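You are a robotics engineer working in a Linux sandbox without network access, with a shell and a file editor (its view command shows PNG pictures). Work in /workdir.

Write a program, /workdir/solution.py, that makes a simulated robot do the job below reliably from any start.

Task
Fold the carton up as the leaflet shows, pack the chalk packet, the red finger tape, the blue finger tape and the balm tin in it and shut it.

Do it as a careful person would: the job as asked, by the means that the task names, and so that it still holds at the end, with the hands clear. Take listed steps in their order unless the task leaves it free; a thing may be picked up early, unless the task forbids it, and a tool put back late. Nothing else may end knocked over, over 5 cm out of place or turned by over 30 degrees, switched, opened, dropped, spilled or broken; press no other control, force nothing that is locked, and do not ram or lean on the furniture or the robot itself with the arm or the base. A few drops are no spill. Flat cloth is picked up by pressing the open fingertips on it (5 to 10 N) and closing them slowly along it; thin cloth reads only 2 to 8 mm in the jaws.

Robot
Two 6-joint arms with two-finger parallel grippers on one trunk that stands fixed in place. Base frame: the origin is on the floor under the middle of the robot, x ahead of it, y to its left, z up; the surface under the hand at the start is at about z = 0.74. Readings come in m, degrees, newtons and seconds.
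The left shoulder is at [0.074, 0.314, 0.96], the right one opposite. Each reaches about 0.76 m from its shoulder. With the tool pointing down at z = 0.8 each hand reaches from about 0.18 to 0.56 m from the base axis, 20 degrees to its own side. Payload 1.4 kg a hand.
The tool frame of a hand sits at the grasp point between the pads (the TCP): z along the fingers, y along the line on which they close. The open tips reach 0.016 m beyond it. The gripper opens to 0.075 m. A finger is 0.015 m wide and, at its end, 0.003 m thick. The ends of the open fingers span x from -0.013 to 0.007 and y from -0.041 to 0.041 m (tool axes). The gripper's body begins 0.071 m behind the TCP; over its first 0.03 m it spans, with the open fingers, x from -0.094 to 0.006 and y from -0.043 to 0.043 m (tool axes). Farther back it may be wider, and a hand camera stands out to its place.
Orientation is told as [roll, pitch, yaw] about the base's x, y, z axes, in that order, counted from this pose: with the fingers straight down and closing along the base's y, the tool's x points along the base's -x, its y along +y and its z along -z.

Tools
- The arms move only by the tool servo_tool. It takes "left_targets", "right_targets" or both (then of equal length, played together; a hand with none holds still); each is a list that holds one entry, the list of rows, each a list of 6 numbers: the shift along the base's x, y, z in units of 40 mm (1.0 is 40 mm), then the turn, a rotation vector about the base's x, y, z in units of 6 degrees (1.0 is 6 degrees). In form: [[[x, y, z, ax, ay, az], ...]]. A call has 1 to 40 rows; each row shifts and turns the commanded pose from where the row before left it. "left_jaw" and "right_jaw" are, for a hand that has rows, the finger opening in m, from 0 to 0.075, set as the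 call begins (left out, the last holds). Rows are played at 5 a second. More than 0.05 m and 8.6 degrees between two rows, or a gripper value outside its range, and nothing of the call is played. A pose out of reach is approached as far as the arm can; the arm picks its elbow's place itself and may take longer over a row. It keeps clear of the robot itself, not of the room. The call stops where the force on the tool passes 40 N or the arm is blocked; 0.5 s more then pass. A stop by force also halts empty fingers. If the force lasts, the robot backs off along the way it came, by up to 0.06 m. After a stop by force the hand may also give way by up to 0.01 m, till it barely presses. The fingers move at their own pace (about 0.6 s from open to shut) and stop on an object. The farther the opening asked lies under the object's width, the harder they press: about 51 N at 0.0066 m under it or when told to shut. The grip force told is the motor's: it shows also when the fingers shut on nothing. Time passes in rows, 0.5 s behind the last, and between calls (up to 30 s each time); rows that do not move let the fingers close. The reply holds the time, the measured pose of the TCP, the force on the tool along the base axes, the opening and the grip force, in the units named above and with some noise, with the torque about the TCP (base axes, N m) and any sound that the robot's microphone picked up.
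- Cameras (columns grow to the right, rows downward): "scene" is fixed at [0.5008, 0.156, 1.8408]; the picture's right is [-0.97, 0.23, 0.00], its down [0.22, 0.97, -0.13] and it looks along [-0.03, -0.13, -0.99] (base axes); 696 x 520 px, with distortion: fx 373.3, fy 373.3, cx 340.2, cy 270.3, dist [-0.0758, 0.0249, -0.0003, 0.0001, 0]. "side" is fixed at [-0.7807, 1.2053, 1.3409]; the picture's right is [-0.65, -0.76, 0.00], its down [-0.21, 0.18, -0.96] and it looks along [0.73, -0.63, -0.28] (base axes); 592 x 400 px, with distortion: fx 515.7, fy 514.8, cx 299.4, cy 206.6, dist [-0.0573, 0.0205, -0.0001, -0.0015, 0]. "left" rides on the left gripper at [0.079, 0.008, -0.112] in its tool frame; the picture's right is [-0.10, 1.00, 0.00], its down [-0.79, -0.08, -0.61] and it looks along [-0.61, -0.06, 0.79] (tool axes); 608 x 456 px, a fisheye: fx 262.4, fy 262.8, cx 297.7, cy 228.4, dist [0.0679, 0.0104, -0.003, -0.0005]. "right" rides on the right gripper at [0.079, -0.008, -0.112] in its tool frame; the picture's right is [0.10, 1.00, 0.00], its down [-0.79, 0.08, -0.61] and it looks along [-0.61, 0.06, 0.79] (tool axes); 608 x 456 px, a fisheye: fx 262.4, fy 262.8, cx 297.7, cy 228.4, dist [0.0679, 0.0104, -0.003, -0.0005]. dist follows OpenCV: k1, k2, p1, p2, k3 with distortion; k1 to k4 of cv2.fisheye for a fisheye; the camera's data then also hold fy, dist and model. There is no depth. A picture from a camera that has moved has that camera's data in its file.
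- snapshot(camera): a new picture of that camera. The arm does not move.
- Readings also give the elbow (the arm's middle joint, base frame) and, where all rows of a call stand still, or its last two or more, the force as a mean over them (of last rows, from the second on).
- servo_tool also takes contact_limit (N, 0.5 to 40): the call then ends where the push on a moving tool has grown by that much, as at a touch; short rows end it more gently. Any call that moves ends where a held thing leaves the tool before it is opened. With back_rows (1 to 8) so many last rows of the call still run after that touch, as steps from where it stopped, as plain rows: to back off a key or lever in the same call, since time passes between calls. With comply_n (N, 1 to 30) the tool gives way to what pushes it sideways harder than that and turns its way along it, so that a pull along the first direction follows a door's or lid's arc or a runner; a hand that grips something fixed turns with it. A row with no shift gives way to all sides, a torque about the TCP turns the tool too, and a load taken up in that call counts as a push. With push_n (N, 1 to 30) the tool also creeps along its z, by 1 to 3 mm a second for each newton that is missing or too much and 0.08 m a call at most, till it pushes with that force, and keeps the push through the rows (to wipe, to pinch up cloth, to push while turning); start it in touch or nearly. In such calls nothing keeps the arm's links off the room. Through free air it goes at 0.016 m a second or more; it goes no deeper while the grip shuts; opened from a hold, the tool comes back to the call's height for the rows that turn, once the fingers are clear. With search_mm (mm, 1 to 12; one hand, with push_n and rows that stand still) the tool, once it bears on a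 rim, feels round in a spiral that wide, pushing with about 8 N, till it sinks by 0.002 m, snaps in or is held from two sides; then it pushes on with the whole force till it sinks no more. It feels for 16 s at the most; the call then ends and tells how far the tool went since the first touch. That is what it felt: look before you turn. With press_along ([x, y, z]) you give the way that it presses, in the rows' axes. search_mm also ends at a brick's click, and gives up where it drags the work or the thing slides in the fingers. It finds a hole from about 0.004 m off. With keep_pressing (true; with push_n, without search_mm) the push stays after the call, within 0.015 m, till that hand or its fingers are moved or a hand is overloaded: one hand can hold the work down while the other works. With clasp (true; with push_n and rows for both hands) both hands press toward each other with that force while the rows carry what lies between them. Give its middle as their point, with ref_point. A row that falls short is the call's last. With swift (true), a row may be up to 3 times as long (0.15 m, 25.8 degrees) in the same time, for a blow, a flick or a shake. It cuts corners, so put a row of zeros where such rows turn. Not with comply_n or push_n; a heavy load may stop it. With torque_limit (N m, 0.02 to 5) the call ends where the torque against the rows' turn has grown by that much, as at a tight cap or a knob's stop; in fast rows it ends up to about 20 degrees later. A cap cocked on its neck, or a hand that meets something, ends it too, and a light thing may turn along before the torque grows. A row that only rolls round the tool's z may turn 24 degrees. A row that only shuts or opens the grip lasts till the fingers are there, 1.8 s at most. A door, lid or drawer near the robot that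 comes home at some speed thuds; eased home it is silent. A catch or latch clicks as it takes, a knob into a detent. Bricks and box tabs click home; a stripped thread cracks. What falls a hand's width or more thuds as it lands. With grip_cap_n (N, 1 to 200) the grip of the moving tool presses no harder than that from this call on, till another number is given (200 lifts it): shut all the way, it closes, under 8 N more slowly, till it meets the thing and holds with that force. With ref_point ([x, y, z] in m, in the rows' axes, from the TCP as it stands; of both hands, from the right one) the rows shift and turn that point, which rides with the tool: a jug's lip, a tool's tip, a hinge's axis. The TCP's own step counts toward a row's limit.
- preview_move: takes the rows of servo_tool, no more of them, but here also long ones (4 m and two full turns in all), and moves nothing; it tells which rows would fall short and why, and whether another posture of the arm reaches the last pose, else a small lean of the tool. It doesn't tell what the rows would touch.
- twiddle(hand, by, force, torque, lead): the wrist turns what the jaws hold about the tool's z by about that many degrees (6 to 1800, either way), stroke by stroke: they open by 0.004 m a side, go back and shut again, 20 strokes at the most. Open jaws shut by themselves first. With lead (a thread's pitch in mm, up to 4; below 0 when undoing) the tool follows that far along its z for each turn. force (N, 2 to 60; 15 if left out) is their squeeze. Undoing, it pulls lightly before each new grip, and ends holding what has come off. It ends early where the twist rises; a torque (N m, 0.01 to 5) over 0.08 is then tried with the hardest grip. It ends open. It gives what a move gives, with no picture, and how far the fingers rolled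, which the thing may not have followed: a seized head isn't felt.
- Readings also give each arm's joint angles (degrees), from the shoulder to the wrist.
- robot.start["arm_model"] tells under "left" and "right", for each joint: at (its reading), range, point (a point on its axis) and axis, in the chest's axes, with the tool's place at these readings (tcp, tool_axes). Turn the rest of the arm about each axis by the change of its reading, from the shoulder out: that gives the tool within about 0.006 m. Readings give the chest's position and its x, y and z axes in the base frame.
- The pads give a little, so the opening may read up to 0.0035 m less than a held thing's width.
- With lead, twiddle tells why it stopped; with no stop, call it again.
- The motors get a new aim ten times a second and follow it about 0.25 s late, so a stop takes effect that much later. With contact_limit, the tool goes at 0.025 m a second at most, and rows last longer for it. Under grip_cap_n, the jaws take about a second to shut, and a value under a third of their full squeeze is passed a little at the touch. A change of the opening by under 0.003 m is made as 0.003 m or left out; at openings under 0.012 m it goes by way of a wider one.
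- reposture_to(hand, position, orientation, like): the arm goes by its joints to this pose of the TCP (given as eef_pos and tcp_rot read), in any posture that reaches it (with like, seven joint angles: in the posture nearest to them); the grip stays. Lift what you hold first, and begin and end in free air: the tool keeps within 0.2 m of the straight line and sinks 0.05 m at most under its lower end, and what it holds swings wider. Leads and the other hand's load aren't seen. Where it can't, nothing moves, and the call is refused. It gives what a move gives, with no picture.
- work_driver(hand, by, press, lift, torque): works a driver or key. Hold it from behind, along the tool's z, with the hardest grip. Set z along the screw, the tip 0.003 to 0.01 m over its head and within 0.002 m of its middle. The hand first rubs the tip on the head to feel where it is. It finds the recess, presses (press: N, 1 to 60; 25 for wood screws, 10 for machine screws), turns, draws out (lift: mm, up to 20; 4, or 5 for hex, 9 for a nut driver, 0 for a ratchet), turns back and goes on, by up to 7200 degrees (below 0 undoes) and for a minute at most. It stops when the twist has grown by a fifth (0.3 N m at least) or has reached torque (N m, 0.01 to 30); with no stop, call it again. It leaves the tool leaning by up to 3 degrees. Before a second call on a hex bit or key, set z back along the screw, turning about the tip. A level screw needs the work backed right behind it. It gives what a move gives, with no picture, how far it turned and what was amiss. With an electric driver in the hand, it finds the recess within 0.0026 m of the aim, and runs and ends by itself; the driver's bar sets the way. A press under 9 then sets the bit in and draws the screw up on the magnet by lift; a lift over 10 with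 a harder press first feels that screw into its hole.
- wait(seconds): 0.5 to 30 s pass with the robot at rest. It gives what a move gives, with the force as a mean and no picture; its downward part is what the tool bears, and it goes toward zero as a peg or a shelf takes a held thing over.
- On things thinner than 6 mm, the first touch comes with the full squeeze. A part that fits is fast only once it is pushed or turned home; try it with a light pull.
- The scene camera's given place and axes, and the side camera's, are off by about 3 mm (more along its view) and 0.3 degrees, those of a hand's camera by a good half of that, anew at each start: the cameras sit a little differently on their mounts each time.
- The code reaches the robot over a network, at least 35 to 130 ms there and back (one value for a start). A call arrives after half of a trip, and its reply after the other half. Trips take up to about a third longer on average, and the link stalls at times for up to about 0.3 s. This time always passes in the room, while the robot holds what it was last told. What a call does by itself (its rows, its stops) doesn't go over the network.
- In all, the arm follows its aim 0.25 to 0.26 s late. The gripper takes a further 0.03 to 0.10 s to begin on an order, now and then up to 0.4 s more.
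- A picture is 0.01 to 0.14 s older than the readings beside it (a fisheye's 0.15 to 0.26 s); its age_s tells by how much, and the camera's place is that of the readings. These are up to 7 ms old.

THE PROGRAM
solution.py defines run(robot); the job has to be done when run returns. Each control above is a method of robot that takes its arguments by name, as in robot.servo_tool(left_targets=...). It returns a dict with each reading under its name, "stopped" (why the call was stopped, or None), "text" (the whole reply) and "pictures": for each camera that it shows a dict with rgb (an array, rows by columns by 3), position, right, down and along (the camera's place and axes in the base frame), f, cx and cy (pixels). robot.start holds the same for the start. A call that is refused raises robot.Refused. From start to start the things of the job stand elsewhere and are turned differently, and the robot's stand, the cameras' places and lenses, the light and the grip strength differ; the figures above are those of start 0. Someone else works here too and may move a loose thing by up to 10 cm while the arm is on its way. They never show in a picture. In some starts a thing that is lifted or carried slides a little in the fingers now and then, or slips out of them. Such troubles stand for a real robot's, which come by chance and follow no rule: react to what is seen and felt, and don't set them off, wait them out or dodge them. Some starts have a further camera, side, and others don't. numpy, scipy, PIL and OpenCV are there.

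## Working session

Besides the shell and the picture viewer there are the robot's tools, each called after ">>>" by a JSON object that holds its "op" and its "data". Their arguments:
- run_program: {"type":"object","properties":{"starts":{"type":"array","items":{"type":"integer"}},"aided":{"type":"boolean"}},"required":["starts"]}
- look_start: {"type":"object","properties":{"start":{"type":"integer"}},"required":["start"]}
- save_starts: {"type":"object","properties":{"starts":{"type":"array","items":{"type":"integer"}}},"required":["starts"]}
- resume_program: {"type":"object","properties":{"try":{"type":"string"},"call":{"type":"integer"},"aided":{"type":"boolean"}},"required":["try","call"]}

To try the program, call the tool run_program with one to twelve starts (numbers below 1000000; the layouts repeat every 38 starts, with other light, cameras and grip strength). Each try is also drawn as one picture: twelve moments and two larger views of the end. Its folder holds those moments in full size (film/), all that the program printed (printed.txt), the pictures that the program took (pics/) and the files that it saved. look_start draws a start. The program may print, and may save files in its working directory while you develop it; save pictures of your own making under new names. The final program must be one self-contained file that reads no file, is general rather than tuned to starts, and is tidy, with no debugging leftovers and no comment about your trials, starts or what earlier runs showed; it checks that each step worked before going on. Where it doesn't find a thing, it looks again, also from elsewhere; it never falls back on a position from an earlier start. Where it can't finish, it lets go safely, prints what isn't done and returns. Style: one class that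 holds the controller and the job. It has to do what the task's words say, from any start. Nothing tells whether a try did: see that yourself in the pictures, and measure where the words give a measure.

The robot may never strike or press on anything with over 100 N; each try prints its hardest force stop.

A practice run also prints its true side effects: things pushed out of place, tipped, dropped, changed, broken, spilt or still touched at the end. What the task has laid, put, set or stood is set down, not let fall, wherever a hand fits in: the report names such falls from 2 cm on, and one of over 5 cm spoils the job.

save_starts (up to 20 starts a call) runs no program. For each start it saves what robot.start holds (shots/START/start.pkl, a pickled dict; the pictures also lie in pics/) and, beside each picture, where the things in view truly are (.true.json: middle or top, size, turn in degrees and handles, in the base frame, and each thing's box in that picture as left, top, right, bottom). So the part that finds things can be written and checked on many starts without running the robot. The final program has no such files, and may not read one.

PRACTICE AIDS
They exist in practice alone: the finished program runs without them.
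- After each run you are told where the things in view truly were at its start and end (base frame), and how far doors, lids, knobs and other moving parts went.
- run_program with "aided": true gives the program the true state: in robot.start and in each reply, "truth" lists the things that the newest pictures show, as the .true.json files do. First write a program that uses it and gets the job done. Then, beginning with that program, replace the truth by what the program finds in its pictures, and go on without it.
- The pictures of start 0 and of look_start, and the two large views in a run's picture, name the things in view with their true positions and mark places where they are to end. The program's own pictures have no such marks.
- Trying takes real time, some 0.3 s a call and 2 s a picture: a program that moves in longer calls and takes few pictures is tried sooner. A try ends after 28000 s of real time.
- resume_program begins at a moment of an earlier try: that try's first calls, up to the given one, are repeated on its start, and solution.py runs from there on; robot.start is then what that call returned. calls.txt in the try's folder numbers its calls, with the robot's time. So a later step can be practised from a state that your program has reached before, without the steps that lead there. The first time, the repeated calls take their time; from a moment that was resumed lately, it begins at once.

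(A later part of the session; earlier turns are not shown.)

```bash
cd /workdir && cat src/e_about.py src/f_fold.py
```

```text
    # ------------------------------------------------------------------ getting about the carton

    def at(self, x, y, z=0.0):
        """A point given in the carton's frame."""
        return np.r_[self.place[:2], TABLE] + about(UP, self.place[2]) @ [x, y, z]

    @property
    def lidward(self):
        return about(UP, self.place[2]) @ Y

    @property
    def robotward(self):
        return about(UP, self.place[2]) @ X * self.near

    def outward(self, hand):
        """From the carton toward the end that the hand works at."""
        return self.lidward if hand == self.back else -self.lidward

    def other(self, hand):
        return self.front if hand == self.back else self.back

    def clearance(self, start, end):
        """The level at which a hand passes over all that stands near the line between two points."""
        turns, shifts = panel_frames(self.place, self.folds)
        owner = RIMS[:, 6].astype(int)
        points = np.einsum("nij,nj->ni", turns[owner], RIMS[:, :3]) + shifts[owner] - start * [1, 1, 0]
        run = (end - start)[:2]
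        nearest = np.clip(points[:, :2] @ run / max(run @ run, 1e-9), 0, 1)[:, None] * run
        return points[np.linalg.norm(points[:, :2] - nearest, axis=1) < 0.11, 2].max(initial=TABLE + 0.025) + 0.025

    def homeward(self, hand, point):
        return unit(np.r_[self.arms[hand].points[0, :2] - point[:2], 0])

    def lifted(self, hand, way, level):
        """The way raised to the level; the fingers swing outward where the arm would not reach so high."""
        above, axis = raised(way, level), np.cross(UP, self.homeward(hand, way.at))
        for lean in range(8, 49, 8):
            q = self.posture(hand, above)
            if above.at[2] == way.at[2] or q is not None and q[2] > np.radians(27):
                break
            above = raised(way._replace(turn=about(axis, lean) @ way.turn), level)
        return above

    def rise(self, hand, level):
        """Stop pushing, and lift the hand to the level."""
        here = self.aim(hand, self.arms[hand].spot)
        if here.force.any() or hull(here)[:, 2].min() < level - 0.004:
            self.move({hand: [raised(here, 0), self.lifted(hand, here, level)]})

    def travel(self, hand, way, jaw=None):
        """Go over the top of everything to a point of a path, and come down on it."""
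        level = self.clearance(self.aim(hand).at, way.at)
        self.rise(hand, level)
        if hand in self.lost:
            self.find_command(hand)
        above = self.lifted(hand, way, level)
        self.move({hand: above}, step=0.03, degrees=7, **({} if jaw is None else dict(jaws={hand: jaw}, cap=200)))
        if above.at[2] > way.at[2] or way.force.any():
            self.move({hand: way}, step=0.012)

    def withdraw(self, hand):
        home = HOME * [1, HANDS[hand], 1]
        if np.linalg.norm((self.aim(hand).at - home)[:2]) > 0.01:
            self.travel(hand, Way(home, DOWN))

    def recover(self):
        """Let go of the card and get both hands up and out of each other's way, from wherever they are."""
        for hand in sorted(HANDS, key=lambda hand: self.arms[hand].post is not None):
            try:
                if hand in self.lost:
                    self.take_over(hand)
                if 0.002 < self.width(hand) < JAW - 0.005:
                    self.grip(hand, JAW, cap=200)
                self.rise(hand, TABLE + 0.13)
                if hand in self.lost:
                    self.find_command(hand)
                if self.place is not None:
                    self.withdraw(hand)
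            except (Fault, self.robot.Refused) as fault:
                print(f"The {hand} hand could not draw back:", fault)

    def hold(self, hand, spot, tilt, force):
        """Hold the carton down at a spot of its frame, with shut fingers that slant in from the hand's end."""
        if self.arms[hand].post != spot:
            turn = slant(self.robotward, 0, -self.outward(hand), tilt)
            self.travel(hand, Way(self.at(*spot) + 0.006 * UP, turn), 0)
            self.move({hand: Way(self.at(*spot), turn, -force * UP)}, step=0.004)
            self.arms[hand].post = spot

    def peer(self, hand, way, unsure):
        """Look at the carton from a pose, or from nearer home if that is out of reach, and note what has changed."""
        homeward, level = self.homeward(hand, way.at), hull(way)[:, 2].min()
        askew = np.arctan2(np.cross(way.turn[:, 0], homeward)[2], way.turn[:, 0] @ homeward)
        ways = (raised(Way(way.at + homeward * short,
                           about(np.cross(UP, homeward), 250 * short) @ spin(UP * askew * share) @ way.turn), level)
                for short, share in ((0, 0), (0.015, 0), (-0.02, 0), (0.03, 0.15), (0.06, 0.4), (0.1, 0.8), (0.14, 1)))
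        self.travel(hand, self.choose(hand, ([way] for way in ways))[0], JAW)
        view = self.view(hand)
        self.note(view, unsure)
        return view

    def look(self, hand, spot, camera, unsure, lean=15):
        """Look at a spot of the carton's frame from a side."""
        point = self.at(*spot)
        self.peer(hand, raised(Way(point, slant(camera, lean)), max(TABLE + 0.09, self.clearance(point, point))), unsure)

    def fold(self, failure, look, done, act, tries):
        """Persist in a fold; where the work is out of reach, slide the carton a little."""
        def act_or_slide(attempt):
            try:
                act(attempt)
            except OutOfReach as trouble:
                self.recover()
                x = self.place[0] + (0.016 if trouble.too_near else -0.016)
                self.bring(np.r_[max(x, self.edge + 0.035), self.bench[1:]])

        self.persist(failure, look, done, act_or_slide, tries)

    def bring(self, goal):
        """Slide the carton to a place under a fingertip of each hand."""
        def miss():
            return np.r_[goal[:2] - self.place[:2], wrap(goal[2] - self.place[2])]

        def there():
            return (abs(miss()) < np.multiply([0.006, 0.012, 2.5], 1 + max(0, drags - 2) / 2)).all()

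        def drag(_):
            nonlocal drags
            drags += 1
            places = [self.place + miss() * part for part in np.linspace(0, 1, 2 + int(abs(miss()[2]) / 8))]
            paths = {}
            for hand, y in (self.front, -0.06), (self.back, 0.19):
                x = np.clip((self.at(0, y)[0] - goal[0]) * self.near * 0.6, -0.06, 0.06)
                points = [np.r_[place[:2], TABLE] + about(UP, place[2]) @ [x, y, CARD] for place in places]
                pull = unit(points[-1] - points[0]) * 5.5
                paths[hand] = self.choose(hand, ([Way(point, slant(-X, lean), pull - 12 * UP) for point in points]
                                                 for lean in (0, 12, 24)))
                self.travel(hand, Way(points[0] + 0.003 * UP, paths[hand][0].turn), 0)
            self.move({hand: ways[0]._replace(force=-12 * UP) for hand, ways in paths.items()}, step=0.004)
            starts = {hand: self.place_of(hand) - ways[0].at for hand, ways in paths.items()}
            self.move(paths, step=0.008)
            for _ in range(3):
                lags = {hand: (ways[-1].at + starts[hand] - self.place_of(hand)) * [1, 1, 0] for hand, ways in paths.items()}
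                if max(map(np.linalg.norm, lags.values())) > 0.004:
                    self.move({hand: ways[-1]._replace(force=self.arms[hand].force + 170 * lags[hand].clip(-0.015, 0.015))
                               for hand, ways in paths.items()})
            ends = {hand: Way(np.r_[self.place_of(hand)[:2], TABLE + CARD], ways[0].turn) for hand, ways in paths.items()}
            self.move({hand: [way._replace(force=-12 * UP), way, raised(way, TABLE + 0.08)] for hand, way in ends.items()})
            self.place = self.place + 0.9 * miss()

        drags = 0
        self.persist("the carton does not slide into place",
                     lambda: self.look(self.front, (0, -0.06), self.outward(self.front), {}), there, drag, 8)
    # ------------------------------------------------------------------ folding

    def crease(self, part, shift, camera):
        """The crease of a part whose parent lies flat, `shift` (x, y) along from its middle."""
        panel = PANELS[part]
        return Crease(self.at(*(panel.outward * panel.crease)[:2] + shift, CARD / 2),
                      about(UP, self.place[2]) @ panel.outward, panel.width, camera)

    def start_fold(self, hand, crease, angle, squeeze):
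        """Bend flat card up: one finger holds it down behind the crease, the other takes its edge, the hand rolls."""
        def plan(lean):
            turns = [slant(crease.camera, lean, crease.out, roll) for roll in (-2.2, 12, 23, 34)]
            return [Way(foot, turn, -26 * UP, finger(turn, -crease.out, JAW + 0.002)) for turn in turns]

        def heel(opening):
            return finger(level, -crease.out, opening + 0.002)

        def claw():
            return self.place_of(hand, finger(level, crease.out, self.width(hand))) @ crease.out

        foot = crease.at - crease.out * (JAW - crease.width * cos(angle) - 0.005) + CARD / 2 * UP
        level, *rolls = (way.turn for way in self.choose(hand, map(plan, (0, 12, 22, 28))))
        self.travel(hand, Way(foot + 0.006 * UP, level, spot=heel(JAW)), JAW)
        for share, force in (0.3, 12), (0.85, 26):
            spot = heel(JAW * share)
            self.move({hand: Way(foot + level @ (spot - heel(JAW)), level, -force * UP, spot)}, step=0.004)
        for opening in 0.068, 0.063, 0.058:
            before = claw()
            self.grip(hand, opening, cap=200, rows=2)
            if before - claw() < 0.0025:
                break
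        self.grip(hand, 0.035, cap=squeeze, rows=2)
        foot = np.r_[self.place_of(hand, heel(self.width(hand)))[:2], TABLE + CARD]
        for turn in rolls:
            self.move({hand: Way(foot, turn, -26 * UP - 3 * crease.out, heel(self.width(hand) - 0.002))},
                      degrees=2, jaws={hand: 0.035})
            if self.width(hand) < crease.width - 0.003:
                break
        self.move({hand: Way(foot, turn, -5 * UP, heel(self.width(hand)))}, jaws={hand: JAW}, cap=200)
        self.move({hand: [Way(foot + 0.004 * UP, turn, spot=heel(JAW)), Way(foot + 0.06 * UP, rolls[0], spot=heel(JAW))]})

    def swing(self, hand, crease, start, end, press=0, seconds=0, tilts=(7, 1, -5), leans=(15, 25), opening=JAW):
        """Push started card over its crease with the outer finger's pad, and press it there for a while."""
        def contact(angle, tilt=0):
            inset = min(np.interp(angle, [60, 110], [0.010, 0.012]), crease.width * sin(min(angle, 90)) - 0.002)
            if angle < 86 - tilt:
                return crease.at + rising(out, angle) * crease.width - inset * (UP + out * sin(tilt))
            return crease.at + rising(out, angle) * (crease.width - inset) - rising(out, angle + 90) * CARD / 2

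        def plan(tilt, lean):
            turn = slant(crease.camera, lean, -out, tilt)
            spot = finger(turn, out, opening) + 0.002 * X
            return [Way(contact(start, tilt) + out * 0.012, turn, spot=spot)] + [
                Way(contact(angle, tilt), turn, -rising(out, angle) * 5 * ramp(angle, 75, 35), spot) for angle in angles]

        out, last = crease.out, end - 15 * (press > 0)
        angles = np.linspace(start, last, 2 + int((last - start) / 16))
        first, touch, *ways = self.choose(hand, (plan(tilt, lean) for tilt in tilts for lean in leans))
        self.travel(hand, first, opening)
        self.move({hand: touch}, step=0.01)
        self.lead(hand, [(way, rising(out, angle + 90)) for way, angle in zip(ways, angles[1:])],
                  0.21 / crease.width * ramp(start, 95, 45), 8 if press else 12)
        if press:
            self.move({hand: first._replace(at=contact(end), force=unit(rising(out, end + 90) - UP) * press)}, step=0.004)
        if seconds:
            self.call("wait", seconds=seconds)
        back = [crease.at + rising(out, angle) * (crease.width - 0.008) - rising(out, angle + 90) * CARD
                for angle in np.arange(end, 85, -12)]
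        self.move({hand: [first._replace(at=at) for at in back + [crease.at + out * 0.012 + UP * 0.08]]}, step=0.015)

    def fold_sides(self):
        self.fold_side(-self.near)
        self.bring(self.bench)
        self.fold_side(self.near)

    def fold_side(self, sign):
        """Card springs back, so a side is folded well past upright, harder each time, till it stays."""
        hand, name = self.front, SIDE_NAMES[sign]
        side, press, unsure = f"{name} side", 12 if sign == self.near else 14.5, {}

        def act(attempt):
            nonlocal press
            crease, angle = self.crease(side, (0, -0.023), self.outward(hand)), self.folds[side]
            if angle < 17:
                unsure[side] = 0, angle + 40
                self.withdraw(self.back)
                self.start_fold(hand, crease, angle, 11 + attempt)
                return
            press = min(20, press + np.clip(0.6 * (89 - angle), 1, 3) * (angle > 70))
            unsure.update({side: (10, 110), f"{name} front ear": (-50, 10), f"{name} back ear": (-50, 10)})
            self.hold(self.back, (0, 0.065, CARD), 30, 22)
            self.swing(hand, crease, min(angle, 75), 150, press, 15)

        self.fold(f"the {side} does not stay up", lambda: self.look_at_side(sign, unsure),
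                  lambda: self.folds[side] > 86.5, act, 12)

    def look_at_side(self, sign, unsure):
        self.look(self.front, (0.04 * sign, -0.11), self.outward(self.front), unsure, 28)

    def fold_ears(self):
        for hand in self.back, self.front:
            self.withdraw(self.other(hand))
            for sign in self.near, -self.near:
                self.fold_ear(hand, sign)
        for sign in -self.near, self.near:
            self.right_side(sign)

    def right_side(self, sign):
        """A side that has sagged would hold its ears up in the way of the inner wall."""
        side, tries = f"{SIDE_NAMES[sign]} side", 0

        def act(_):
            nonlocal tries
            tries += 1
            self.hold(self.back, (0, 0.108, CARD), 30, 24)
            self.swing(self.front, self.crease(side, (0, -0.01), self.outward(self.front)), 72, 93 + 4 * tries)

        self.fold(f"the {side} sags", lambda: self.look_at_side(sign, {side: (66, 100)}),
                  lambda: self.folds[side] > 87.5 - 2 * tries, act, 6)

    def fold_ear(self, hand, sign):
        back = hand == self.back
        ear = f"{SIDE_NAMES[sign]} {'back' if back else 'front'} ear"
        end, gap = 1 if back else -1, 0.014

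        def act(_):
            nonlocal gap
            self.hold(self.other(hand), *(((0, -0.05, CARD), 30, 15) if back else ((0, 0.108, CARD), 30, 24)))
            corner = self.at(sign * 0.0965, end * 0.078)
            axes = self.outward(hand), -sign * self.near * self.robotward
            if self.folds[ear] < 30:
                self.start_ear(hand, corner, *axes, self.folds[ear])
            else:
                gap = max(0.007, gap - 0.004 * (self.folds[ear] > 65))
                self.squeeze_ear(hand, corner, *axes, min(self.folds[ear], 60), gap)

        self.fold(f"the {ear} does not stay in",
                  lambda: self.look(hand, (0.04 * sign, 0.11 * end), self.outward(hand), {ear: (-50, 120)}),
                  lambda: self.folds[ear] > 81, act, 8)

    def start_ear(self, hand, corner, ahead, inward, start):
        """Push an ear, which stands `ahead` from its corner, round to the inside with the outer finger's pad."""
        def plan(yaw, lean, tilt):
            ways = []
            for angle in np.r_[start - 17, start - 3, np.linspace(start + 5, 85, 10), 60, 30]:
                twist = np.interp(angle, [0, 50], [0, yaw])
                across = inward * cos(angle) - ahead * sin(angle)
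                facing = inward * cos(twist) - ahead * sin(twist)
                turn = slant(ahead * cos(twist) + inward * sin(twist), lean, facing, tilt)
                ways.append(Way(corner + (ahead * cos(angle) + inward * sin(angle)) * 0.047
                                - across * np.interp(angle - twist, [0, 60], [0.0015, 0.007])
                                + UP * np.interp(angle, [0, 60], [0.012, 0.02]),
                                turn, across * 2 * (1 < len(ways) < 12), finger(turn, -facing, 0.06)))
            return ways + [raised(ways[-1], TABLE + 0.065)]

        self.grip(hand, 0.06, cap=200, rows=3)
        ways = self.choose(hand, (plan(yaw, *tilts) for yaw in (35, 20, 5) for tilts in ((20, 8), (28, 8), (28, 3))))
        self.travel(hand, ways[0])
        self.move({hand: ways[1:12]}, step=0.012)
        self.move({hand: ways[12:]}, step=0.012)

    def squeeze_ear(self, hand, corner, ahead, inward, start, gap):
        """Draw an ear on round with the inner finger, and squeeze it toward its side till `gap` is left.

        The finger rises on the way, which keeps the ear's lower corner from digging in.
        """
        def plan(yaw, lean, tilt):
            ways = []
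            for angle, opening in zip(angles, [0.055] * 5 + [0.05, 0.044, 0.034, gap]):
                twist = np.interp(angle, [40, 105], [yaw, 0])
                across = inward * cos(angle) - ahead * sin(angle)
                turn = slant(ahead * cos(twist) + inward * sin(twist), lean, X, tilt)
                ways.append(Way(corner - inward * 0.001 + (ahead * cos(angle) + inward * sin(angle)) * 0.041
                                - across * 0.006 + UP * np.interp(angle, [start, 100], [0.015, 0.028]), turn,
                                across * np.interp(angle, [start, 70, 100, 130], [0, 1.5, 1.5, 0]),
                                finger(turn, inward, opening + 0.004)))
            return ways

        angles = [start - 25, start, 65, 80, 100, 115, 130, 145, 180 - np.degrees(np.arcsin((gap - 0.006) / 0.041))]
        self.grip(hand, 0.055, cap=200, rows=3)
        ways = self.choose(hand, (plan(yaw, *tilts) for yaw in (30, 15, 0)
                                  for tilts in ((20, 0), (28, 0), (20, -6), (28, 6), (28, 12))))
        self.travel(hand, ways[0])
        self.move({hand: ways[1:5]}, step=0.012)
        self.move({hand: ways[5:7]}, step=0.008, jaws={hand: 0.044})
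        self.move({hand: ways[7:]}, step=0.008, jaws={hand: gap})
        self.move({hand: raised(ways[-1], TABLE + 0.067)}, step=0.008, jaws={hand: gap + 0.012})

    def fold_front(self):
        """The inner wall is started first, so that a finger gets under it and it leads the roll."""
        hand, clicks, unsure, pressed = self.front, self.clicks, {}, False

        def bent(*parts):
            return sum(self.folds[part] for part in parts)

        def look():
            if self.clicks > clicks:
                unsure.clear()
                self.folds.update({"front wall": 90, "wall top": 88, "inner wall": 92})
            self.look(hand, (0, -0.12), self.robotward, unsure)

        def act(attempt):
            nonlocal pressed
            if bent("front wall") > 80 and bent("wall top", "inner wall") > 160:
                self.press_wall_top()
                pressed = True
            elif bent("front wall") < 20 and bent("wall top", "inner wall") < 14:
                unsure["inner wall"] = 0, 50
                self.hold(self.back, (0, 0.108, CARD), 30, 24)
                crease = Crease(self.at(0.028 * self.near, -0.134, CARD / 2), -self.lidward, 0.05, self.robotward)
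                self.start_fold(hand, crease, bent("wall top", "inner wall"), 11 + attempt)
            else:
                unsure.update({"front wall": (0, 100), "inner wall": (0, 120)})
                self.hold(self.back, (0.01 * self.near, 0.01, CARD), 18, 22)
                if bent("front wall") < 20:
                    self.lift_front()
                else:
                    self.roll_front()
                    self.folds.update({"front wall": 90, "wall top": 70, "inner wall": 105})

        self.fold("the inner wall's tabs do not click in", look, lambda: pressed and self.clicks > clicks, act, 12)

    def lift_front(self):
        """Get a finger under the inner wall's raised edge and push the front wall up past upright."""
        hand, out = self.front, -self.lidward
        bends = np.cumsum([self.folds[part] for part in ("front wall", "wall top", "inner wall")])
        widths = np.array([PANELS[part].width for part in ("front wall", "wall top", "inner wall")])
        length = widths @ (cos(bends) - sin(bends)) + 0.0045
        turn = slant(self.robotward, 0, -out, 45)
        spot = finger(turn, out, JAW)
        self.travel(hand, Way(self.at(0, -0.0935 - widths @ cos(bends), 0.005), turn, spot=spot), JAW)
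        self.move({hand: Way(self.at(0, -0.0815 - length, 0.005), turn, -out * 2, spot)}, step=0.01)
        self.move({hand: [Way(self.at(0, -0.0815) + rising(out, angle) * np.interp(angle, [4, 30, 100], [length, 0.072, 0.07]),
                              turn, rising(out, angle + 90) * 3.5 * min(1, angle / 20)
                              - rising(out, angle) * 2 * ramp(angle, 60, 30), spot)
                          for angle in np.linspace(8, 105, 16)]}, step=0.01)
        self.move({hand: [Way(self.at(0, y, z), turn, spot=spot) for y, z in ((-0.11, 0.07), (-0.15, 0.075), (-0.17, 0.12))]})

    def roll_front(self):
        """Roll the inner wall over the ears with the inner finger, close to its crease, and squeeze it upright."""
        hand, inward = self.front, self.lidward

        def way(y, z, opening, force=0 * UP, tilt=25):
            turn = slant(self.robotward, 0, inward, tilt)
            return Way(self.at(0, y, z), turn, force, finger(turn, inward, opening + 0.002))

        def rolling(bend, wall, opening, force):
            top = np.clip(bend - 33, 0, 90)
            return way(-0.0815 - 0.0492 * cos(wall) + 0.0067 * sin(top) + 0.013 * sin(bend) - 0.002 * cos(bend),
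                       0.0015 + 0.0492 * sin(wall) + 0.0067 * cos(top) + 0.013 * cos(bend) + 0.002 * sin(bend),
                       opening, force)

        self.travel(hand, way(-0.16, 0.12, 0.045), 0.045)
        self.move({hand: way(-0.15, 0.068, 0.045)}, step=0.012)
        self.move({hand: [way(-0.12, 0.068, 0.045), rolling(20, 90, 0.045, rising(inward, -10) * 4)]}, step=0.01)
        for bend, wall, force in (45, 90, rising(inward, -45) * 11), (65, 90, rising(inward, -65) * 13), (82, 88, -14 * UP):
            self.move({hand: rolling(bend, wall, 0.045, force)}, step=0.005)
        self.move({hand: rolling(90, 88, 0.026, -14 * UP)}, step=0.005, jaws={hand: 0.026})
        for z, tilt in (0.044, 22), (0.036, 15), (0.026, 8):
            self.move({hand: way(-0.083 + 0.026 * cos(tilt), z, 0.026, -13 * UP, tilt)}, step=0.005)
        for z, opening in (0.02, 0.016), (0.016, 0.009):
            self.move({hand: Way(self.at(0, -0.078, z), slant(self.robotward), -8 * UP)}, step=0.006, jaws={hand: opening})
        for opening in 0.009, 0.03, 0.06:
            self.grip(hand, opening, rows=4)
        self.rise(hand, TABLE + 0.1)

    def press_wall_top(self):
        """Press the rolled wall down over each of its tabs, so that they click into the base."""
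        hand, turn = self.front, slant(self.outward(self.front))
        self.withdraw(self.back)
        for x in -0.04, 0.04:
            self.travel(hand, Way(self.at(x, -0.078, 0.06), turn), 0)
            for force in 7, 16, 26:
                self.move({hand: Way(self.at(x, -0.078, 0.053), turn, -force * UP)})

    def crease_lid(self):
        """The wings and the flap need the table behind the lid, so they are creased while it lies flat."""
        for sign in -self.near, self.near:
            self.crease_wing(sign)
        self.crease_flap()

    def crease_wing(self, sign):
        hand, wing, unsure = self.back, f"{SIDE_NAMES[sign]} wing", {}

        def act(attempt):
            angle = self.folds[wing]
            if angle < 17:
                unsure[wing] = 0, angle + 45
                self.withdraw(self.front)
                self.start_fold(hand, self.crease(wing, (0, 0.22), self.lidward), angle, 11 + attempt)
            else:
                unsure[wing] = 10, 110
                self.hold(self.front, (0, 0.16, CARD), 30, 22)
                self.swing(hand, self.crease(wing, (0, 0.245), self.lidward), min(angle, 75), 168, 14, 10 * (angle > 70))

        self.fold(f"the lid's {wing} does not stay up", lambda: self.look(hand, (0.05 * sign, 0.27), self.lidward, unsure, 22),
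                  lambda: self.folds[wing] > 88.5, act, 10)

    def crease_flap(self):
        """The flap is left short of square: its spring against the front wall is what keeps the lid shut."""
        hand, end, unsure = self.back, 112, {}

        def act(attempt):
            nonlocal end
            crease, angle = self.crease("flap", (0, 0), self.robotward), self.folds["flap"]
            if angle < 17:
                unsure["flap"] = 0, angle + 40
                self.withdraw(self.front)
                self.start_fold(hand, crease, angle, 11 + attempt)
            else:
                unsure["flap"] = 10, 90
                end = min(140, end + (56 - angle) / 0.6 * (angle > 38))
                self.hold(self.front, (0, 0.195, CARD), 30, 22)
                self.swing(hand, crease, angle, end, tilts=[35], leans=(0, 12), opening=0.04)

        self.fold("the flap does not stay up", lambda: self.look(hand, (0.05 * self.near, 0.3), self.robotward, unsure),
                  lambda: self.folds["flap"] > 49, act, 10)

    def fold_back(self):
        unsure = {}

        def act(_):
            self.hold(self.front, (0, -0.01, CARD), 20, 22)
            if self.folds["back wall"] < 10:
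                unsure["back wall"] = 0, 30
                self.lift_lid()
            else:
                unsure["back wall"] = 6, 60
                self.push_back_wall()

        turn = slant(self.robotward, 0, -self.lidward, 20)
        self.persist("the back wall does not come up",
                     lambda: self.peer(self.back, Way(self.at(0.07 * self.near, 0.3, 0.17), turn), unsure),
                     lambda: self.folds["back wall"] > 28, act, 6)

    def lift_lid(self):
        """Lift the lid by its near wing, so that it stays high enough for a finger to get under it."""
        hand, lidward, turn = self.back, self.lidward, slant(self.lidward)

        def way(angle, force=0):
            at = self.at(0.09 * self.near, 0.0815, CARD / 2) + rising(lidward, angle) * 0.12 + rising(lidward, angle + 90) * 0.018
            return Way(at, turn, force * (rising(lidward, angle + 90) * 2.5 + rising(lidward, angle) * 2))

        self.travel(hand, way(self.folds["back wall"]), 0.04)
        self.grip(hand, 0, cap=10)
        self.move({hand: [way(angle, 1) for angle in np.arange(8, 61, 8.5)]}, step=0.01)
        self.move({hand: [way(angle) for angle in (50, 40, 30)]}, step=0.01)
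        self.grip(hand, 0.04, cap=200)
        self.move({hand: Way(way(30).at + 0.07 * UP - 0.03 * lidward, turn)})

    def on_lid(self, wall, lid, distance):
        """A point of the lid's outside and the way to push there, with the back wall and the lid at these angles."""
        inward = rising(self.lidward, wall + lid + 90)
        return (self.at(0, 0.0815, CARD / 2) + rising(self.lidward, wall) * 0.049
                + rising(self.lidward, wall + lid) * distance - inward * 0.002), inward

    def push_back_wall(self):
        """Push the lid up from below till the back wall stands, and hold it so till the crease has set."""
        hand, lidward = self.back, self.lidward
        turn = slant(self.robotward, 0, -lidward, 45)
        spot = finger(turn, lidward, JAW)
        under = self.on_lid(self.folds["back wall"], self.folds["lid"], 0.153)[0]
        under[2] = max(TABLE + 0.006, under[2] - 0.028)
        self.travel(hand, Way(under + lidward * 0.04, turn, spot=spot), JAW)
        self.move({hand: Way(under - lidward * 0.018, turn, spot=spot)}, step=0.015)
        steps = [self.on_lid(angle, 5, 0.128) for angle in (*range(15, 86, 10), 93)]
        self.lead(hand, [(Way(at, turn, spot=spot), inward) for at, inward in steps], 1.5, 5)
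        self.call("wait", seconds=15)
        self.move({hand: [Way(self.on_lid(angle, 0, 0.128)[0], turn, spot=spot) for angle in range(80, 29, -10)]}, step=0.01)
        self.move({hand: Way(self.at(0, 0.32, 0.1), turn, spot=spot)})
        self.folds["back wall"] = 42
```

```bash
cd /workdir && python3 sm.py 081 49; python3 sm.py 081 47; python3 sm.py 081 57; python3 sm.py 081 58
```

```text
49:|room@262|br . <268 FAULT OutOfReach('work is too near for left hand') [('drag',> <278 FAULT OutOfReach('work is too near for left hand') [('drag',> <288 FAULT OutOfReach('work is too near for left hand') [('drag',> <298 FAULT OutOfReach('work is too near for left hand') [('drag',> <308 FAULT OutOfReach('work is too near for left hand') [('drag',> <318 FAULT OutOfReach('work is too near for left hand') [('drag',> <328 FAULT OutOfReach('work is too near for left hand') [('drag',> <338 FAULT OutOfReach('work is too near for left hand') [('drag',>|end@351
47:|room@297 asidebl C asidech C asideba C asideba C|br ...|s P 27/11 S 29/9 S 30/9 S 29/9 S 29/9 S 28/9 S 29/9 S 29/9 S 29/9 S 29/9 S 28/9 S 29/9|end@839
57:|room@257 asidere C asidebl C|br ...|s P 11 P 26 S 87|br ..|s P 18 S 96|e E 48 Q 83|e E 48 Q 90|e E 51 Q 91|e E 51 Q 91|rs 84? S 88?|rs 86? S 93?|fr@823 P 14/7 L 45,19/10 R <911 FAULT Fault('stopped in row 4 (left hand): force on tool pas> 57/52,75/20 R 51,46/62 R 14,47/62 L 5/13,28/49 L 21,106/52 R 21/15,101/62 R 21/14,100/62 R 21/14,101/62 R 21/15,101/62 R 21/14,100/62|end@1217
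58:|room@257 asideba C|br ...|s P 1 P 18 S 89|br ..|s P 33/22 S 93|e E 48 Q 91|e E 51 Q 91|e E 48 Q 89|e E 51 Q 91|rs 84? S 90?|rs 85? S 91?|fr@787 P 13/6 P 17 L 47,26/18 R ♪ 92/99 T |w P 26 S 77 S 103|w P 14 P 29 S 96|fl P 21 S 59|bk@1234 LL 17 PB 33|cha@1302 asidech C C C|red C|blu C|bal C|shut@1547 CL PL 55?,41/47 CL PL 63?,41/55,52/46 CL <1870 FAULT Fault('stopped in row 17 (right hand): arm was blocked> 59?,45/55,52/46 CL <1893 FAULT Fault('stopped in row 7 (right hand): arm was blocked;> <1901 FAULT OutOfReach('work is too far for right hand') [('look',> <1901 FAULT OutOfReach('work is too far for right hand') [('look',>|end@1901
```

```bash
cd /workdir && cat src/d_see.py src/g_pack.py src/h_shut.py
```

```text
    # ------------------------------------------------------------------ seeing

    def view(self, camera):
        """A new picture, with its colours taken against the table's and the camera's true place."""
        self.call("wait", seconds=0.5)
        picture = self.call("snapshot", camera=camera)["pictures"][camera]
        light = np.log(cv2.GaussianBlur(picture["rgb"].astype(np.float32), (0, 0), 0.7) + 2)
        colour = np.dstack([light[..., 0] - light[..., 1], light[..., 2] - light[..., 1], light.mean(2)])
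        table = colour[(colour[..., 0] < -0.1) & (colour[..., 1] < 0.04) & (colour[..., 2] > 4)]
        if len(table) > 3000:
            self.table_colour[camera] = np.median(table, 0)
        view = SimpleNamespace(
            colour=colour - self.table_colour.get(camera, TABLE_COLOUR), eye=np.array(picture["position"], float),
            axes=square(np.array([picture[way] for way in ("right", "down", "along")]).T),
            focal=np.array([picture["f"], picture.get("fy", picture["f"])]),
            centre=np.array([picture["cx"], picture["cy"]]),
            dist=picture.get("dist", [0] * 5), fisheye=picture.get("model") == "fisheye", edge=self.edge + 0.012)
        if camera in HANDS:
            self.arms[camera].droop += 0.12 * np.clip(self.load(camera) / STIFFNESS, -DEGREE, DEGREE)
            read_tcp, read_turn = self.chain(camera, self.joints(camera))[:2]
            tcp, turn = self.pose(camera)
            view.mount = read_turn.T @ (view.eye - read_tcp), read_turn.T @ view.axes
            view.eye, view.axes = tcp + turn @ (view.mount[0] + self.arms[camera].error[17:]), turn @ view.mount[1]
        return view

    def fit(self, view, place, folds, doubt, reaches, parts=PARTS):
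        """Shift the camera, the carton and its folds till the rims of the parts lie on the picture's edges.

        `doubt` tells how far each may be off: the camera's place and axes, the carton's place and
        heading, the folds that are not flat. Returns the new place and folds, and whether they fit well.
        """
        sigma = np.repeat(doubt * np.array([1, DEGREE, 1, DEGREE, DEGREE]), [3, 3, 2, 1, len(PARTS)])
        sigma[9:] *= [folds[part] != 0 for part in PARTS]
        moved = np.zeros(len(sigma))
        for reach in reaches:
            turns, shifts = panel_frames(place, folds)
            seen = seek_rims(view, turns, shifts, reach, parts)
            if seen is None:
                return place, folds, False
            axes = np.einsum("pij,pj->pi", turns, [np.cross(panel.outward, UP) for panel in PANELS.values()])
            pivots = shifts + np.einsum("pij,pj->pi", turns, [
                panel.outward * panel.crease + UP * CARD / 2 for panel in PANELS.values()])
            swing = (np.cross(seen.points[:, None] - pivots, seen.across[:, None]) * axes).sum(2)
            jacobian = seen.scale[:, None] * sigma * np.c_[
                -seen.across, -np.cross(seen.points - view.eye, seen.across), seen.across[:, :2],
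                np.cross(seen.points - shifts[0], seen.across)[:, 2], swing * CARRIES[seen.owner]]
            step, trust = np.zeros(len(sigma)), seen.found * seen.weight
            for spread in reach / 2, reach / 3, reach / 5, reach / 5:
                weight = trust / (1 + ((seen.offset - jacobian @ step) / spread) ** 2) ** 2 / 2
                covariance = np.linalg.inv(jacobian.T @ (jacobian * weight[:, None]) + np.eye(len(sigma)))
                step = covariance @ (jacobian.T @ (weight * seen.offset) - moved)
            agree = trust @ (abs(seen.offset - jacobian @ step) < 1.2)
            moved, step = moved + step, step * sigma
            view.eye, view.axes = view.eye + step[:3], spin(step[3:6]) @ view.axes
            view.doubt = (covariance * np.outer(sigma, sigma))[:6, :6]
            place = place + step[6:9] / [1, 1, DEGREE]
            folds = {part: folds[part] + change / DEGREE for part, change in zip(PARTS, step[9:])}
        self.quality = agree, agree / (1e-9 + seen.weight @ np.maximum(seen.clear, seen.found))
        return place, folds, agree > max(50, 0.45 * seen.weight @ np.maximum(seen.clear, seen.found))

    def find_folds(self, view, place, folds, spans, parts):
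        """The folds, within their spans, at which the parts' rims agree best with the picture."""
        def score(trial):
            seen = seek_rims(view, *panel_frames(place, trial), coarse, parts)
            agree = seen.weight @ (seen.found * (1 - (seen.offset / (coarse + 1)) ** 2) - 0.4 * seen.clear) if seen else 0
            return agree - 0.02 * sum(abs(trial[part] - folds[part]) for part in spans)

        coarse = 2.0 * len(spans)
        grid = product(*(np.arange(low, high + 1, coarse) for low, high in spans.values()))
        return max(({**folds, **dict(zip(spans, angles))} for angles in grid), key=score)

    def note(self, view, unsure):
        """Take the carton's place and folds from a hand's view; `unsure` gives spans for folds that have changed."""
        def carried(roots):
            return [part for part in PARTS if any(hangs_on(part, root) for root in roots)]

        # Two folds in a row are sought together; otherwise each by itself, from the base outward.
        searches = [unsure] if len(unsure) == 2 else [{part: span} for part, span in unsure.items()]
        sure = [part for part in PARTS if part not in carried(unsure)]
        camera = view.eye, view.axes
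        for wide in False, True:
            place = self.place
            if wide:
                place = match(view, card_solids(self.folds), "table", place, 0.12,
                              place[2] + np.arange(-30, 31, 3), 0.004)[1]
            view.eye, view.axes = camera
            place, folds, _ = self.fit(view, place, self.folds, [0.001, 0.2, 0.015, 4, 2], (16, 10, 6, 3), sure)
            for number, spans in enumerate(searches):
                later = carried([part for others in searches[number + 1:] for part in others])
                folds = self.find_folds(view, place, folds, spans, [part for part in carried(spans) if part not in later])
            view.eye, view.axes = camera
            place, folds, good = self.fit(view, place, folds, [0.001, 0.2, 0.005, 1, 4], (6, 4, 3, 2))
            if good:
                self.place, self.folds = place, folds
                return
        self.place = self.find_carton(self.overview())
        raise Fault("the carton does not look as expected")

    def overview(self):
        """Two views of the scene camera; the arms hide different parts of the table in them."""
        views = []
        for aside in 0.13, HOME[1]:
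            for hand in HANDS:
                self.rise(hand, TABLE + 0.19)
            self.move({hand: Way(np.r_[HOME[0], aside * side, TABLE + 0.19], DOWN) for hand, side in HANDS.items()},
                      step=0.03, degrees=7)
            views.append(self.view("scene"))
        return views

    def find_carton(self, views):
        solids = card_solids(self.folds)
        found = [(*match(view, solids, "table", TABLE_MIDDLE, (0.25, 0.3), np.arange(0, 360, 4), 0.008), view)
                 for view in views]
        score, place, view = max(found, key=lambda entry: entry[0])
        if score < 0.5:
            raise Fault("the carton is not to be seen")
        return self.fit(view, place, self.folds, [0, 0, 0.02, 5, 0], (6, 3, 2))[0]

    def find_item(self, view, name, centre, span, cell):
        """The item's place, if the view shows it within the span of the centre."""
        item = ITEMS[name]
        score, place = match(view, item.solids, "ground", centre, span,
                             [0] if item.round else np.arange(0, 360, 10), cell, item.height)
        if score > 0.6:
            return match(view, item.solids, "ground", place, 3 * cell,
                         place[2] + ([0] if item.round else np.arange(-8, 9, 2)), cell / 2, item.height)
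        return 0, None

    def find_items(self, views, names):
        for name in names:
            score, place = max((self.find_item(view, name, TABLE_MIDDLE, (0.36, 0.62), 0.003) for view in views),
                               key=lambda entry: entry[0])
            self.items.pop(name, None)
            if score > 0.65:
                self.items[name] = place

    def survey(self):
        """Find the blank, the things, the table's near edge, the wall on the right and the leaflet's foot."""
        views = self.overview()
        self.place = self.find_carton(views)
        self.find_items(views, ITEMS)
        colours = [read(view, project(view, TABLE_GRID)) for view in views]
        table, card, white = (np.max([cv2.blur(likeness(colour, kind), (3, 3)) for colour in colours], 0) > 0.6
                              for kind in ("table", "card", "white"))
        self.ground = largest(cv2.dilate((table | card).astype(np.uint8), np.ones((3, 3))), table)
        x, y = TABLE_GRID[..., 0], TABLE_GRID[..., 1]
        table &= self.ground
        self.edge = np.percentile(np.where(table, x, 1).min(0)[abs(y[0]) < 0.45], 20) - 0.005
        self.wall = np.percentile(np.where(table, y, 0).min(1)[abs(x[:, 0] - self.edge - 0.25) < 0.2], 20) - 0.005
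        paper = white & ~self.ground & (x > self.edge + 0.33) & (abs(y) < 0.33)
        self.leaflet = TABLE_GRID[largest(cv2.morphologyEx(paper.astype(np.uint8), cv2.MORPH_CLOSE, np.ones((5, 5))))]

    def plan_work(self):
        """Choose where the carton is folded, with its lid to the nearer side, and which hand takes which end."""
        lid_left = cos(self.place[2]) > 0
        self.front, self.back = ("right", "left") if lid_left else ("left", "right")
        self.near = -1 if lid_left else 1       # the side of the carton's own x that faces the robot
        self.foot = np.percentile(self.leaflet[:, 0][self.leaflet[:, 0] < self.leaflet[:, 0].min() + 0.04], 5) \
            if len(self.leaflet) else np.inf
        y = max(-0.055, self.wall + 0.44) if lid_left else max(0.055, self.wall + 0.535)
        self.bench = np.array([max(np.clip(self.foot - 0.145, 0.395, 0.41), self.edge + 0.085), y, 0 if lid_left else 180])
        self.far_bench = np.r_[max(np.clip(self.foot - 0.165, 0.35, 0.385), self.edge + 0.04), self.bench[1:]]

    def viewpoint(self, hand, spread, high):
        """A pose, drawn at random, from which the hand sees the blank: all of it from high up, or as at work."""
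        side, homeward = HANDS[hand], self.homeward(hand, self.at(0, 0.07))
        for _ in range(100):
            x, y, z, roll, lean, tilt = spread.uniform([-0.1, -0.08, 0.06, -25, 0, -25], [0.11, 0.22, 0.13, 115, 30, 45])
            point, camera = np.r_[self.bench[:2] + [x, side * y], TABLE], about(UP, -side * roll) @ -X
            if high:
                camera = about(UP, roll - 45) @ homeward
                point, z, lean, tilt = self.at(0, 0.07) + camera * (0.1 + x) + homeward * y / 2, 0.2, lean / 2, tilt / 2
            way = raised(Way(point, slant(camera, lean, side * np.cross(UP, camera), tilt)), TABLE + z)
            if self.clear_of_room(way._replace(at=way.at + 0.03 * X)) and not self.hindrance(hand, [way], 50):
                return way
        raise Fault(f"the {hand} hand cannot get over the blank")

    def calibrate(self, hand, spread):
        """Learn how the arm is off its told model, from its camera's views of the flat blank."""
        def misfit(error):
            rows = []
            for q, view, weight in sights:
                tcp, turn = self.true_pose(hand, q, error * ARM_ERROR)
                eye = tcp + turn @ (view.mount[0] + (error * ARM_ERROR)[17:])
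                rows.append(weight @ np.r_[eye - view.eye, between(view.axes, turn @ view.mount[1])])
            return np.r_[np.ravel(rows), error]

        arm, sights = self.arms[hand], []
        arm.error = np.zeros(len(ARM_ERROR))
        for _ in range(2 * SIGHTS):
            high = len(sights) < 5
            self.move({hand: self.viewpoint(hand, spread, high)}, step=0.025, degrees=7)
            view = self.view(hand)
            if high:
                seen = match(view, card_solids(self.folds), "table", self.place, 0.08,
                             self.place[2] + np.arange(-12, 13, 2), 0.004)[1]
                twist = about(UP, self.place[2] - seen[2])
                view.eye, view.axes = np.r_[self.place[:2], 0] + twist @ (view.eye - np.r_[seen[:2], 0]), twist @ view.axes
            if not self.fit(view, self.place, self.folds, [0.015, 4, 0, 0, 0], (20, 14, 10, 6, 3, 2))[2]:
                continue
            weight = np.linalg.inv(np.linalg.cholesky(view.doubt + np.diag(UNEXPLAINED ** 2)))
            sights.append((self.joints(hand) - FLEX * self.load(hand), view, weight))
            if len(sights) in (2, 5, 9, 15, SIGHTS):
                result = least_squares(misfit, arm.error / ARM_ERROR, loss="soft_l1", f_scale=1.5, max_nfev=20)
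                arm.error = result.x * ARM_ERROR
            if len(sights) == SIGHTS:
                self.misfit = result.fun[:-len(ARM_ERROR)].reshape(-1, 6)
                return np.median(abs(result.fun)) < 1.5
        return False

    def get_bearings(self):
        def learn(attempt):
            self.survey()
            self.plan_work()
            for hand in list(unlearnt):
                if self.calibrate(hand, np.random.default_rng(attempt)):
                    unlearnt.remove(hand)
                self.withdraw(hand)

        unlearnt = list(HANDS)
        self.persist("the cameras do not agree on where the carton is", lambda: None, lambda: not unlearnt, learn, 3)
    # ------------------------------------------------------------------ the things

    def in_the_way(self, name, point):
        """Whether the item, at this point, would be under the blank on its route, or under a hand that reaches far."""
        room = ITEMS[name].radius + 0.045
        for place in self.route:
            x, y = (about(UP, -place[2]) @ np.r_[point[:2] - place[:2], 0])[:2]
            if np.hypot(max(0, abs(x) - 0.135), max(0, y - 0.31, -0.17 - y)) < room:
                return True
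        return any(np.linalg.norm((place + 0.17 * self.homeward(ITEMS[other].hand, place) - point)[:2]) < room
                   for other, place in self.items.items() if other != name and self.distance(other) > 0.64)

    def make_room(self):
        """Set aside the things that lie where the carton is to be slid and folded, and slide it there."""
        self.route = [self.place + np.r_[self.far_bench[:2] - self.place[:2], wrap(self.bench[2] - self.place[2])] * part
                      for part in np.linspace(0.2, 1, 5)] + [self.bench]
        for name in sorted(ITEMS, key=self.distance):
            if name not in self.items:
                self.search(name)
            self.persist(f"the {name} cannot be moved out of the way", lambda: None,
                         lambda: not self.in_the_way(name, self.items[name]), lambda _: self.set_aside(name), 5)
        self.bring(self.far_bench)
        self.route = [self.bench]

    def distance(self, name):
        """How far the item lies from its arm's foot."""
        return np.linalg.norm(self.items.get(name, TABLE_MIDDLE)[:2] - self.arms[ITEMS[name].hand].points[0, :2])

    def search(self, name):
        """Look for an item with the scene camera, and failing that with the hands' cameras."""
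        self.find_items(self.overview(), [name])
        for (hand, side), y, x in product(HANDS.items(), (0.34, 0.18), (0.3, 0.47)):
            if name not in self.items:
                self.withdraw(self.other(hand))
                self.travel(hand, Way(np.array([x, side * y, TABLE + 0.17]), slant(-X, 20)), JAW)
                self.find_items([self.view(hand)], [name])
        if name not in self.items:
            raise Fault(f"the {name} is nowhere to be seen")

    def grasps(self, name, lean, skews):
        """The ways of taking the item, with this lean, that keep the hand off the other things."""
        item, place = ITEMS[name], self.items[name]
        homeward = self.homeward(item.hand, place)
        if item.round:
            cameras = [about(UP, angle) @ homeward for angle in (0, 30, -30, 60, -60, 90, -90)]
        else:
            lengthwise = about(UP, place[2]) @ X
            cameras = [about(UP, skew) @ lengthwise * sign for skew in skews for sign in (1, -1)]
            cameras = [camera for camera in cameras if camera @ homeward > -0.3]
        point = np.r_[place[:2], TABLE + 0.006]
        ways = [Way(point + (0.005 * camera + 0.002 * UP) * (lean > 45), slant(camera, lean)) for camera in cameras]
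        return [way for way in ways if self.spares(name, way)]

    def spares(self, name, way):
        """Whether the low parts of the hand stay clear of the other items."""
        low = hull(way)[hull(way)[:, 2] < TABLE + 0.045, :2]
        return all(np.linalg.norm(low - place[:2], axis=1).min() > ITEMS[other].radius + 0.012
                   for other, place in self.items.items() if other != name)

    def reachable(self, hand, way):
        return not self.hindrance(hand, [raised(way, TABLE + 0.055), way], elbow=28)

    def close_look(self, name):
        """Find the item anew from just over it; someone may have moved it."""
        hand = ITEMS[name].hand
        self.withdraw(self.other(hand))
        for _ in range(3):
            place = self.items[name]
            cameras = [about(UP, angle) @ self.homeward(hand, place) for angle in (0, 50, -50, 90, -90)]
            over = (Way(np.r_[place[:2], TABLE + 0.09] + camera * short, slant(camera, lean)) for camera in cameras
                    for lean, short in ((10, 0), (0, -0.03), (25, 0.01), (35, 0.04), (45, 0.08), (45, 0.16)))
            self.travel(hand, self.choose(hand, ([way] for way in over))[0], JAW)
            seen = self.find_item(self.view(hand), name, place, 0.13, 0.002)[1]
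            if seen is None:
                self.search(name)
                continue
            self.items[name] = seen
            if np.linalg.norm((seen - place)[:2]) < 0.04:
                return
        raise Fault(f"the {name} is not to be seen from close by")

    def carry(self, name, take, put):
        """Take the item at one point of a path and set it down at another, or else back where it was."""
        hand = ITEMS[name].hand

        def held():
            return 0.04 < self.width(hand) < 0.058

        def set_down(way):
            for step in self.lifted(hand, way, self.clearance(self.aim(hand).at, way.at)), way:
                if held():
                    self.travel(hand, step)
            if held():
                self.items[name] = np.r_[way.at[:2], np.degrees(np.arctan2(way.turn[1, 1], way.turn[0, 1])) + 90]
            self.grip(hand, self.width(hand) + 0.011 if held() else JAW, cap=200, rows=4)
            self.rise(hand, TABLE + 0.07)

        self.travel(hand, take, JAW)
        self.grip(hand, 0, cap=9, rows=7)
        try:
            self.rise(hand, TABLE + 0.03)
            set_down(put)
        except Fault:
            if hand in self.lost:
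                self.take_over(hand)
            set_down(take)
            raise

    def free_spots(self, name):
        """Places on the bare table, in easy reach and out of the way, nearest to the item first."""
        hand = ITEMS[name].hand
        bare = cv2.erode(self.ground.astype(np.uint8), np.ones((19, 19))) > 0
        spots = TABLE_GRID[::3, ::3][bare[::3, ::3]]
        reach = np.linalg.norm((spots - self.arms[hand].points[0])[:, :2], axis=1)
        spots = spots[(reach < 0.53) & (spots[:, 0] > 0.33) & (spots[:, 1] > self.wall + 0.08)]
        for other, place in self.items.items():
            if other != name:
                spots = spots[np.linalg.norm(spots[:, :2] - place[:2], axis=1) > ITEMS[other].radius + 0.075]
        spots = spots[np.argsort(np.linalg.norm(spots[:, :2] - self.items[name][:2], axis=1))]
        return [spot for spot in spots
                if not any(self.in_the_way(name, spot + 0.012 * way) for way in (X, Y, -X, -Y))][:40:4]

    def set_aside(self, name):
        """Move the item to a free spot, from where it is easily taken."""
        self.close_look(name)
        hand, spots = ITEMS[name].hand, self.free_spots(name)
        for skews, lean in product(([0], [12, -12], [24, -24]), (5, 20, 35, 44, 48, 51)):
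            take = next((way for way in self.grasps(name, lean, skews) if self.reachable(hand, way)), None)
            for spot in spots if take else []:
                put = Way(spot + (take.at[2] - TABLE - 0.001) * UP, slant(self.homeward(hand, spot), lean))
                if self.spares(name, put) and self.reachable(hand, put):
                    return self.carry(name, take, put)
        self.draw_near(name)

    def draw_near(self, name):
        """Slide an item that cannot be taken where it lies toward the arm, under a fingertip."""
        item, place = ITEMS[name], self.items[name]
        homeward = self.homeward(item.hand, place)
        top = np.r_[place[:2], TABLE + item.height] + homeward * (0.018 if item.round else 0.012)
        pull = 2 * homeward - 5 * UP
        start, end = self.choose(item.hand, ([Way(top + homeward * slide, slant(homeward, lean - 120 * slide), pull)
                                              for slide in (0, 0.1)] for lean in (24, 36, 45, 52, 56)), elbow=28)
        self.travel(item.hand, Way(top + 0.005 * UP, start.turn), 0)
        self.move({item.hand: [start._replace(force=-5 * UP), end, end._replace(force=-5 * UP), raised(end, TABLE + 0.06)]},
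                  step=0.006)
        self.items[name] = place + np.r_[homeward[:2] * 0.07, 0]

    def pack(self):
        for name in ITEMS:
            self.pack_item(name)

    def slot(self, name):
        x, y = ITEMS[name].slot
        return np.r_[self.place[:2], TABLE] - x * self.robotward + y * self.lidward * -self.near

    def pack_item(self, name):
        item, hand = ITEMS[name], ITEMS[name].hand

        def look():
            self.withdraw(self.other(hand))
            self.look_in(hand)

        def packed():
            seen = self.find_item(self.inside, name, self.slot(name), 0.03, 0.001)[1]
            if seen is not None:
                self.items[name] = seen
            return seen is not None

        def act(_):
            self.close_look(name)
            for lean in 8, 17, 26:
                camera = self.outward(hand) if item.round else self.robotward
                put = Way(self.slot(name) + (0.005 + CARD) * UP, slant(camera, lean))
                take = next((way for way in self.grasps(name, lean, [0]) if self.reachable(hand, way)), None)
                if take and self.reachable(hand, put):
                    return self.carry(name, take, put)
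            self.set_aside(name)

        self.persist(f"the {name} does not get into the carton", look, packed, act, 7)

    def look_in(self, hand):
        turn = slant(self.robotward, 5, -self.outward(hand), 15)
        self.inside = self.peer(hand, Way(self.at(0, 0, 0.12) + self.outward(hand) * 0.01 - self.robotward * 0.02, turn), {})
    # ------------------------------------------------------------------ shutting

    def shut(self):
        unsure = {}

        def look():
            self.withdraw(self.back)
            turn = slant(self.robotward, 5, self.lidward, 35)
            self.peer(self.front, Way(self.at(0.05 * self.near, -0.1, 0.13), turn), unsure)

        def closed():
            return self.folds["back wall"] + self.folds["lid"]

        def act(_):
            unsure.update({"back wall": (32, 92), "lid": (0, 96)})
            if closed() < 158:
                self.close_lid()
            self.press_lid()
            self.folds.update({"back wall": 88, "lid": 94})

        self.persist("the lid does not stay shut", look, lambda: closed() > 176, act, 5)

    def close_lid(self):
        """The back hand folds the lid over between its fingers; the front one leads the flap in behind the wall."""
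        front, back, lidward = self.front, self.back, self.lidward

        def pushing(wall, lid, distance, tilt):
            at, inward = self.on_lid(wall, lid, distance)
            turn = slant(self.robotward, 0, -lidward, tilt)
            return Way(at, turn, spot=finger(turn, -lidward, JAW + 0.002)), inward

        def guiding(y, z):
            return Way(self.at(0, y, z), slant(self.robotward, 0, lidward, 17))

        self.hold(front, (-0.055 * self.near, -0.079, 0.053), 55, 20)
        way = pushing(self.folds["back wall"], self.folds["lid"], 0.128, 45)[0]
        self.travel(back, way._replace(at=way.at + lidward * 0.06), JAW)
        self.move({back: way})
        done = self.folds["back wall"] + self.folds["lid"]
        force = self.lead(back, [pushing(wall, 5, 0.125, 45) for wall in (55, 70, 80, 90) if wall > done], 1.5, 5)
        force = self.lead(back, [pushing(90, *step) for step in (
            (20, 0.12, 45), (34, 0.11, 45), (44, 0.085, 45), (52, 0.066, 42), (60, 0.064, 36), (65, 0.064, 32))
            if 90 + step[0] > done], force, 8, slack=0.003)
        post = raised(self.aim(front), 0)
        self.move({front: [post, post._replace(at=post.at - lidward * 0.04 + UP * 0.012), guiding(-0.115, 0.078)]}, step=0.01)
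        push = self.lead(front, [(guiding(y, z), lidward) for y, z in (
            (-0.098, 0.078), (-0.09, 0.075), (-0.082, 0.071), (-0.076, 0.068), (-0.07, 0.066))], 0, 6, slack=0.002)
        for lid, z in (68, 0.058), (71, 0.055), (76, 0.055), (80, 0.055):
            self.move({front: guiding(-0.07, z)._replace(force=lidward * push)}, step=0.005)
            force = self.lead(back, [pushing(90, lid, 0.064, 32)], force, 14, slack=0.002)
        self.move({front: [guiding(-0.07, 0.06), guiding(-0.12, 0.065), guiding(-0.15, 0.09)]}, step=0.01)
        self.rise(back, TABLE + 0.085)
        self.folds.update({"back wall": 88, "lid": 84})

    def press_lid(self):
        """Press the lid home near its front edge."""
        hand, turn = self.back, slant(self.robotward, 0, -self.lidward, 25)
        self.withdraw(self.front)
        self.travel(hand, Way(self.at(0, -0.035, 0.055 + 0.12 * cos(self.folds["lid"] - 4)), turn), 0)
        self.move({hand: Way(self.at(0, -0.035, 0.053), turn, -8 * UP)}, step=0.006)
        self.rise(hand, TABLE + 0.12)


def run(robot):
    CartonPacker(robot).work()
```

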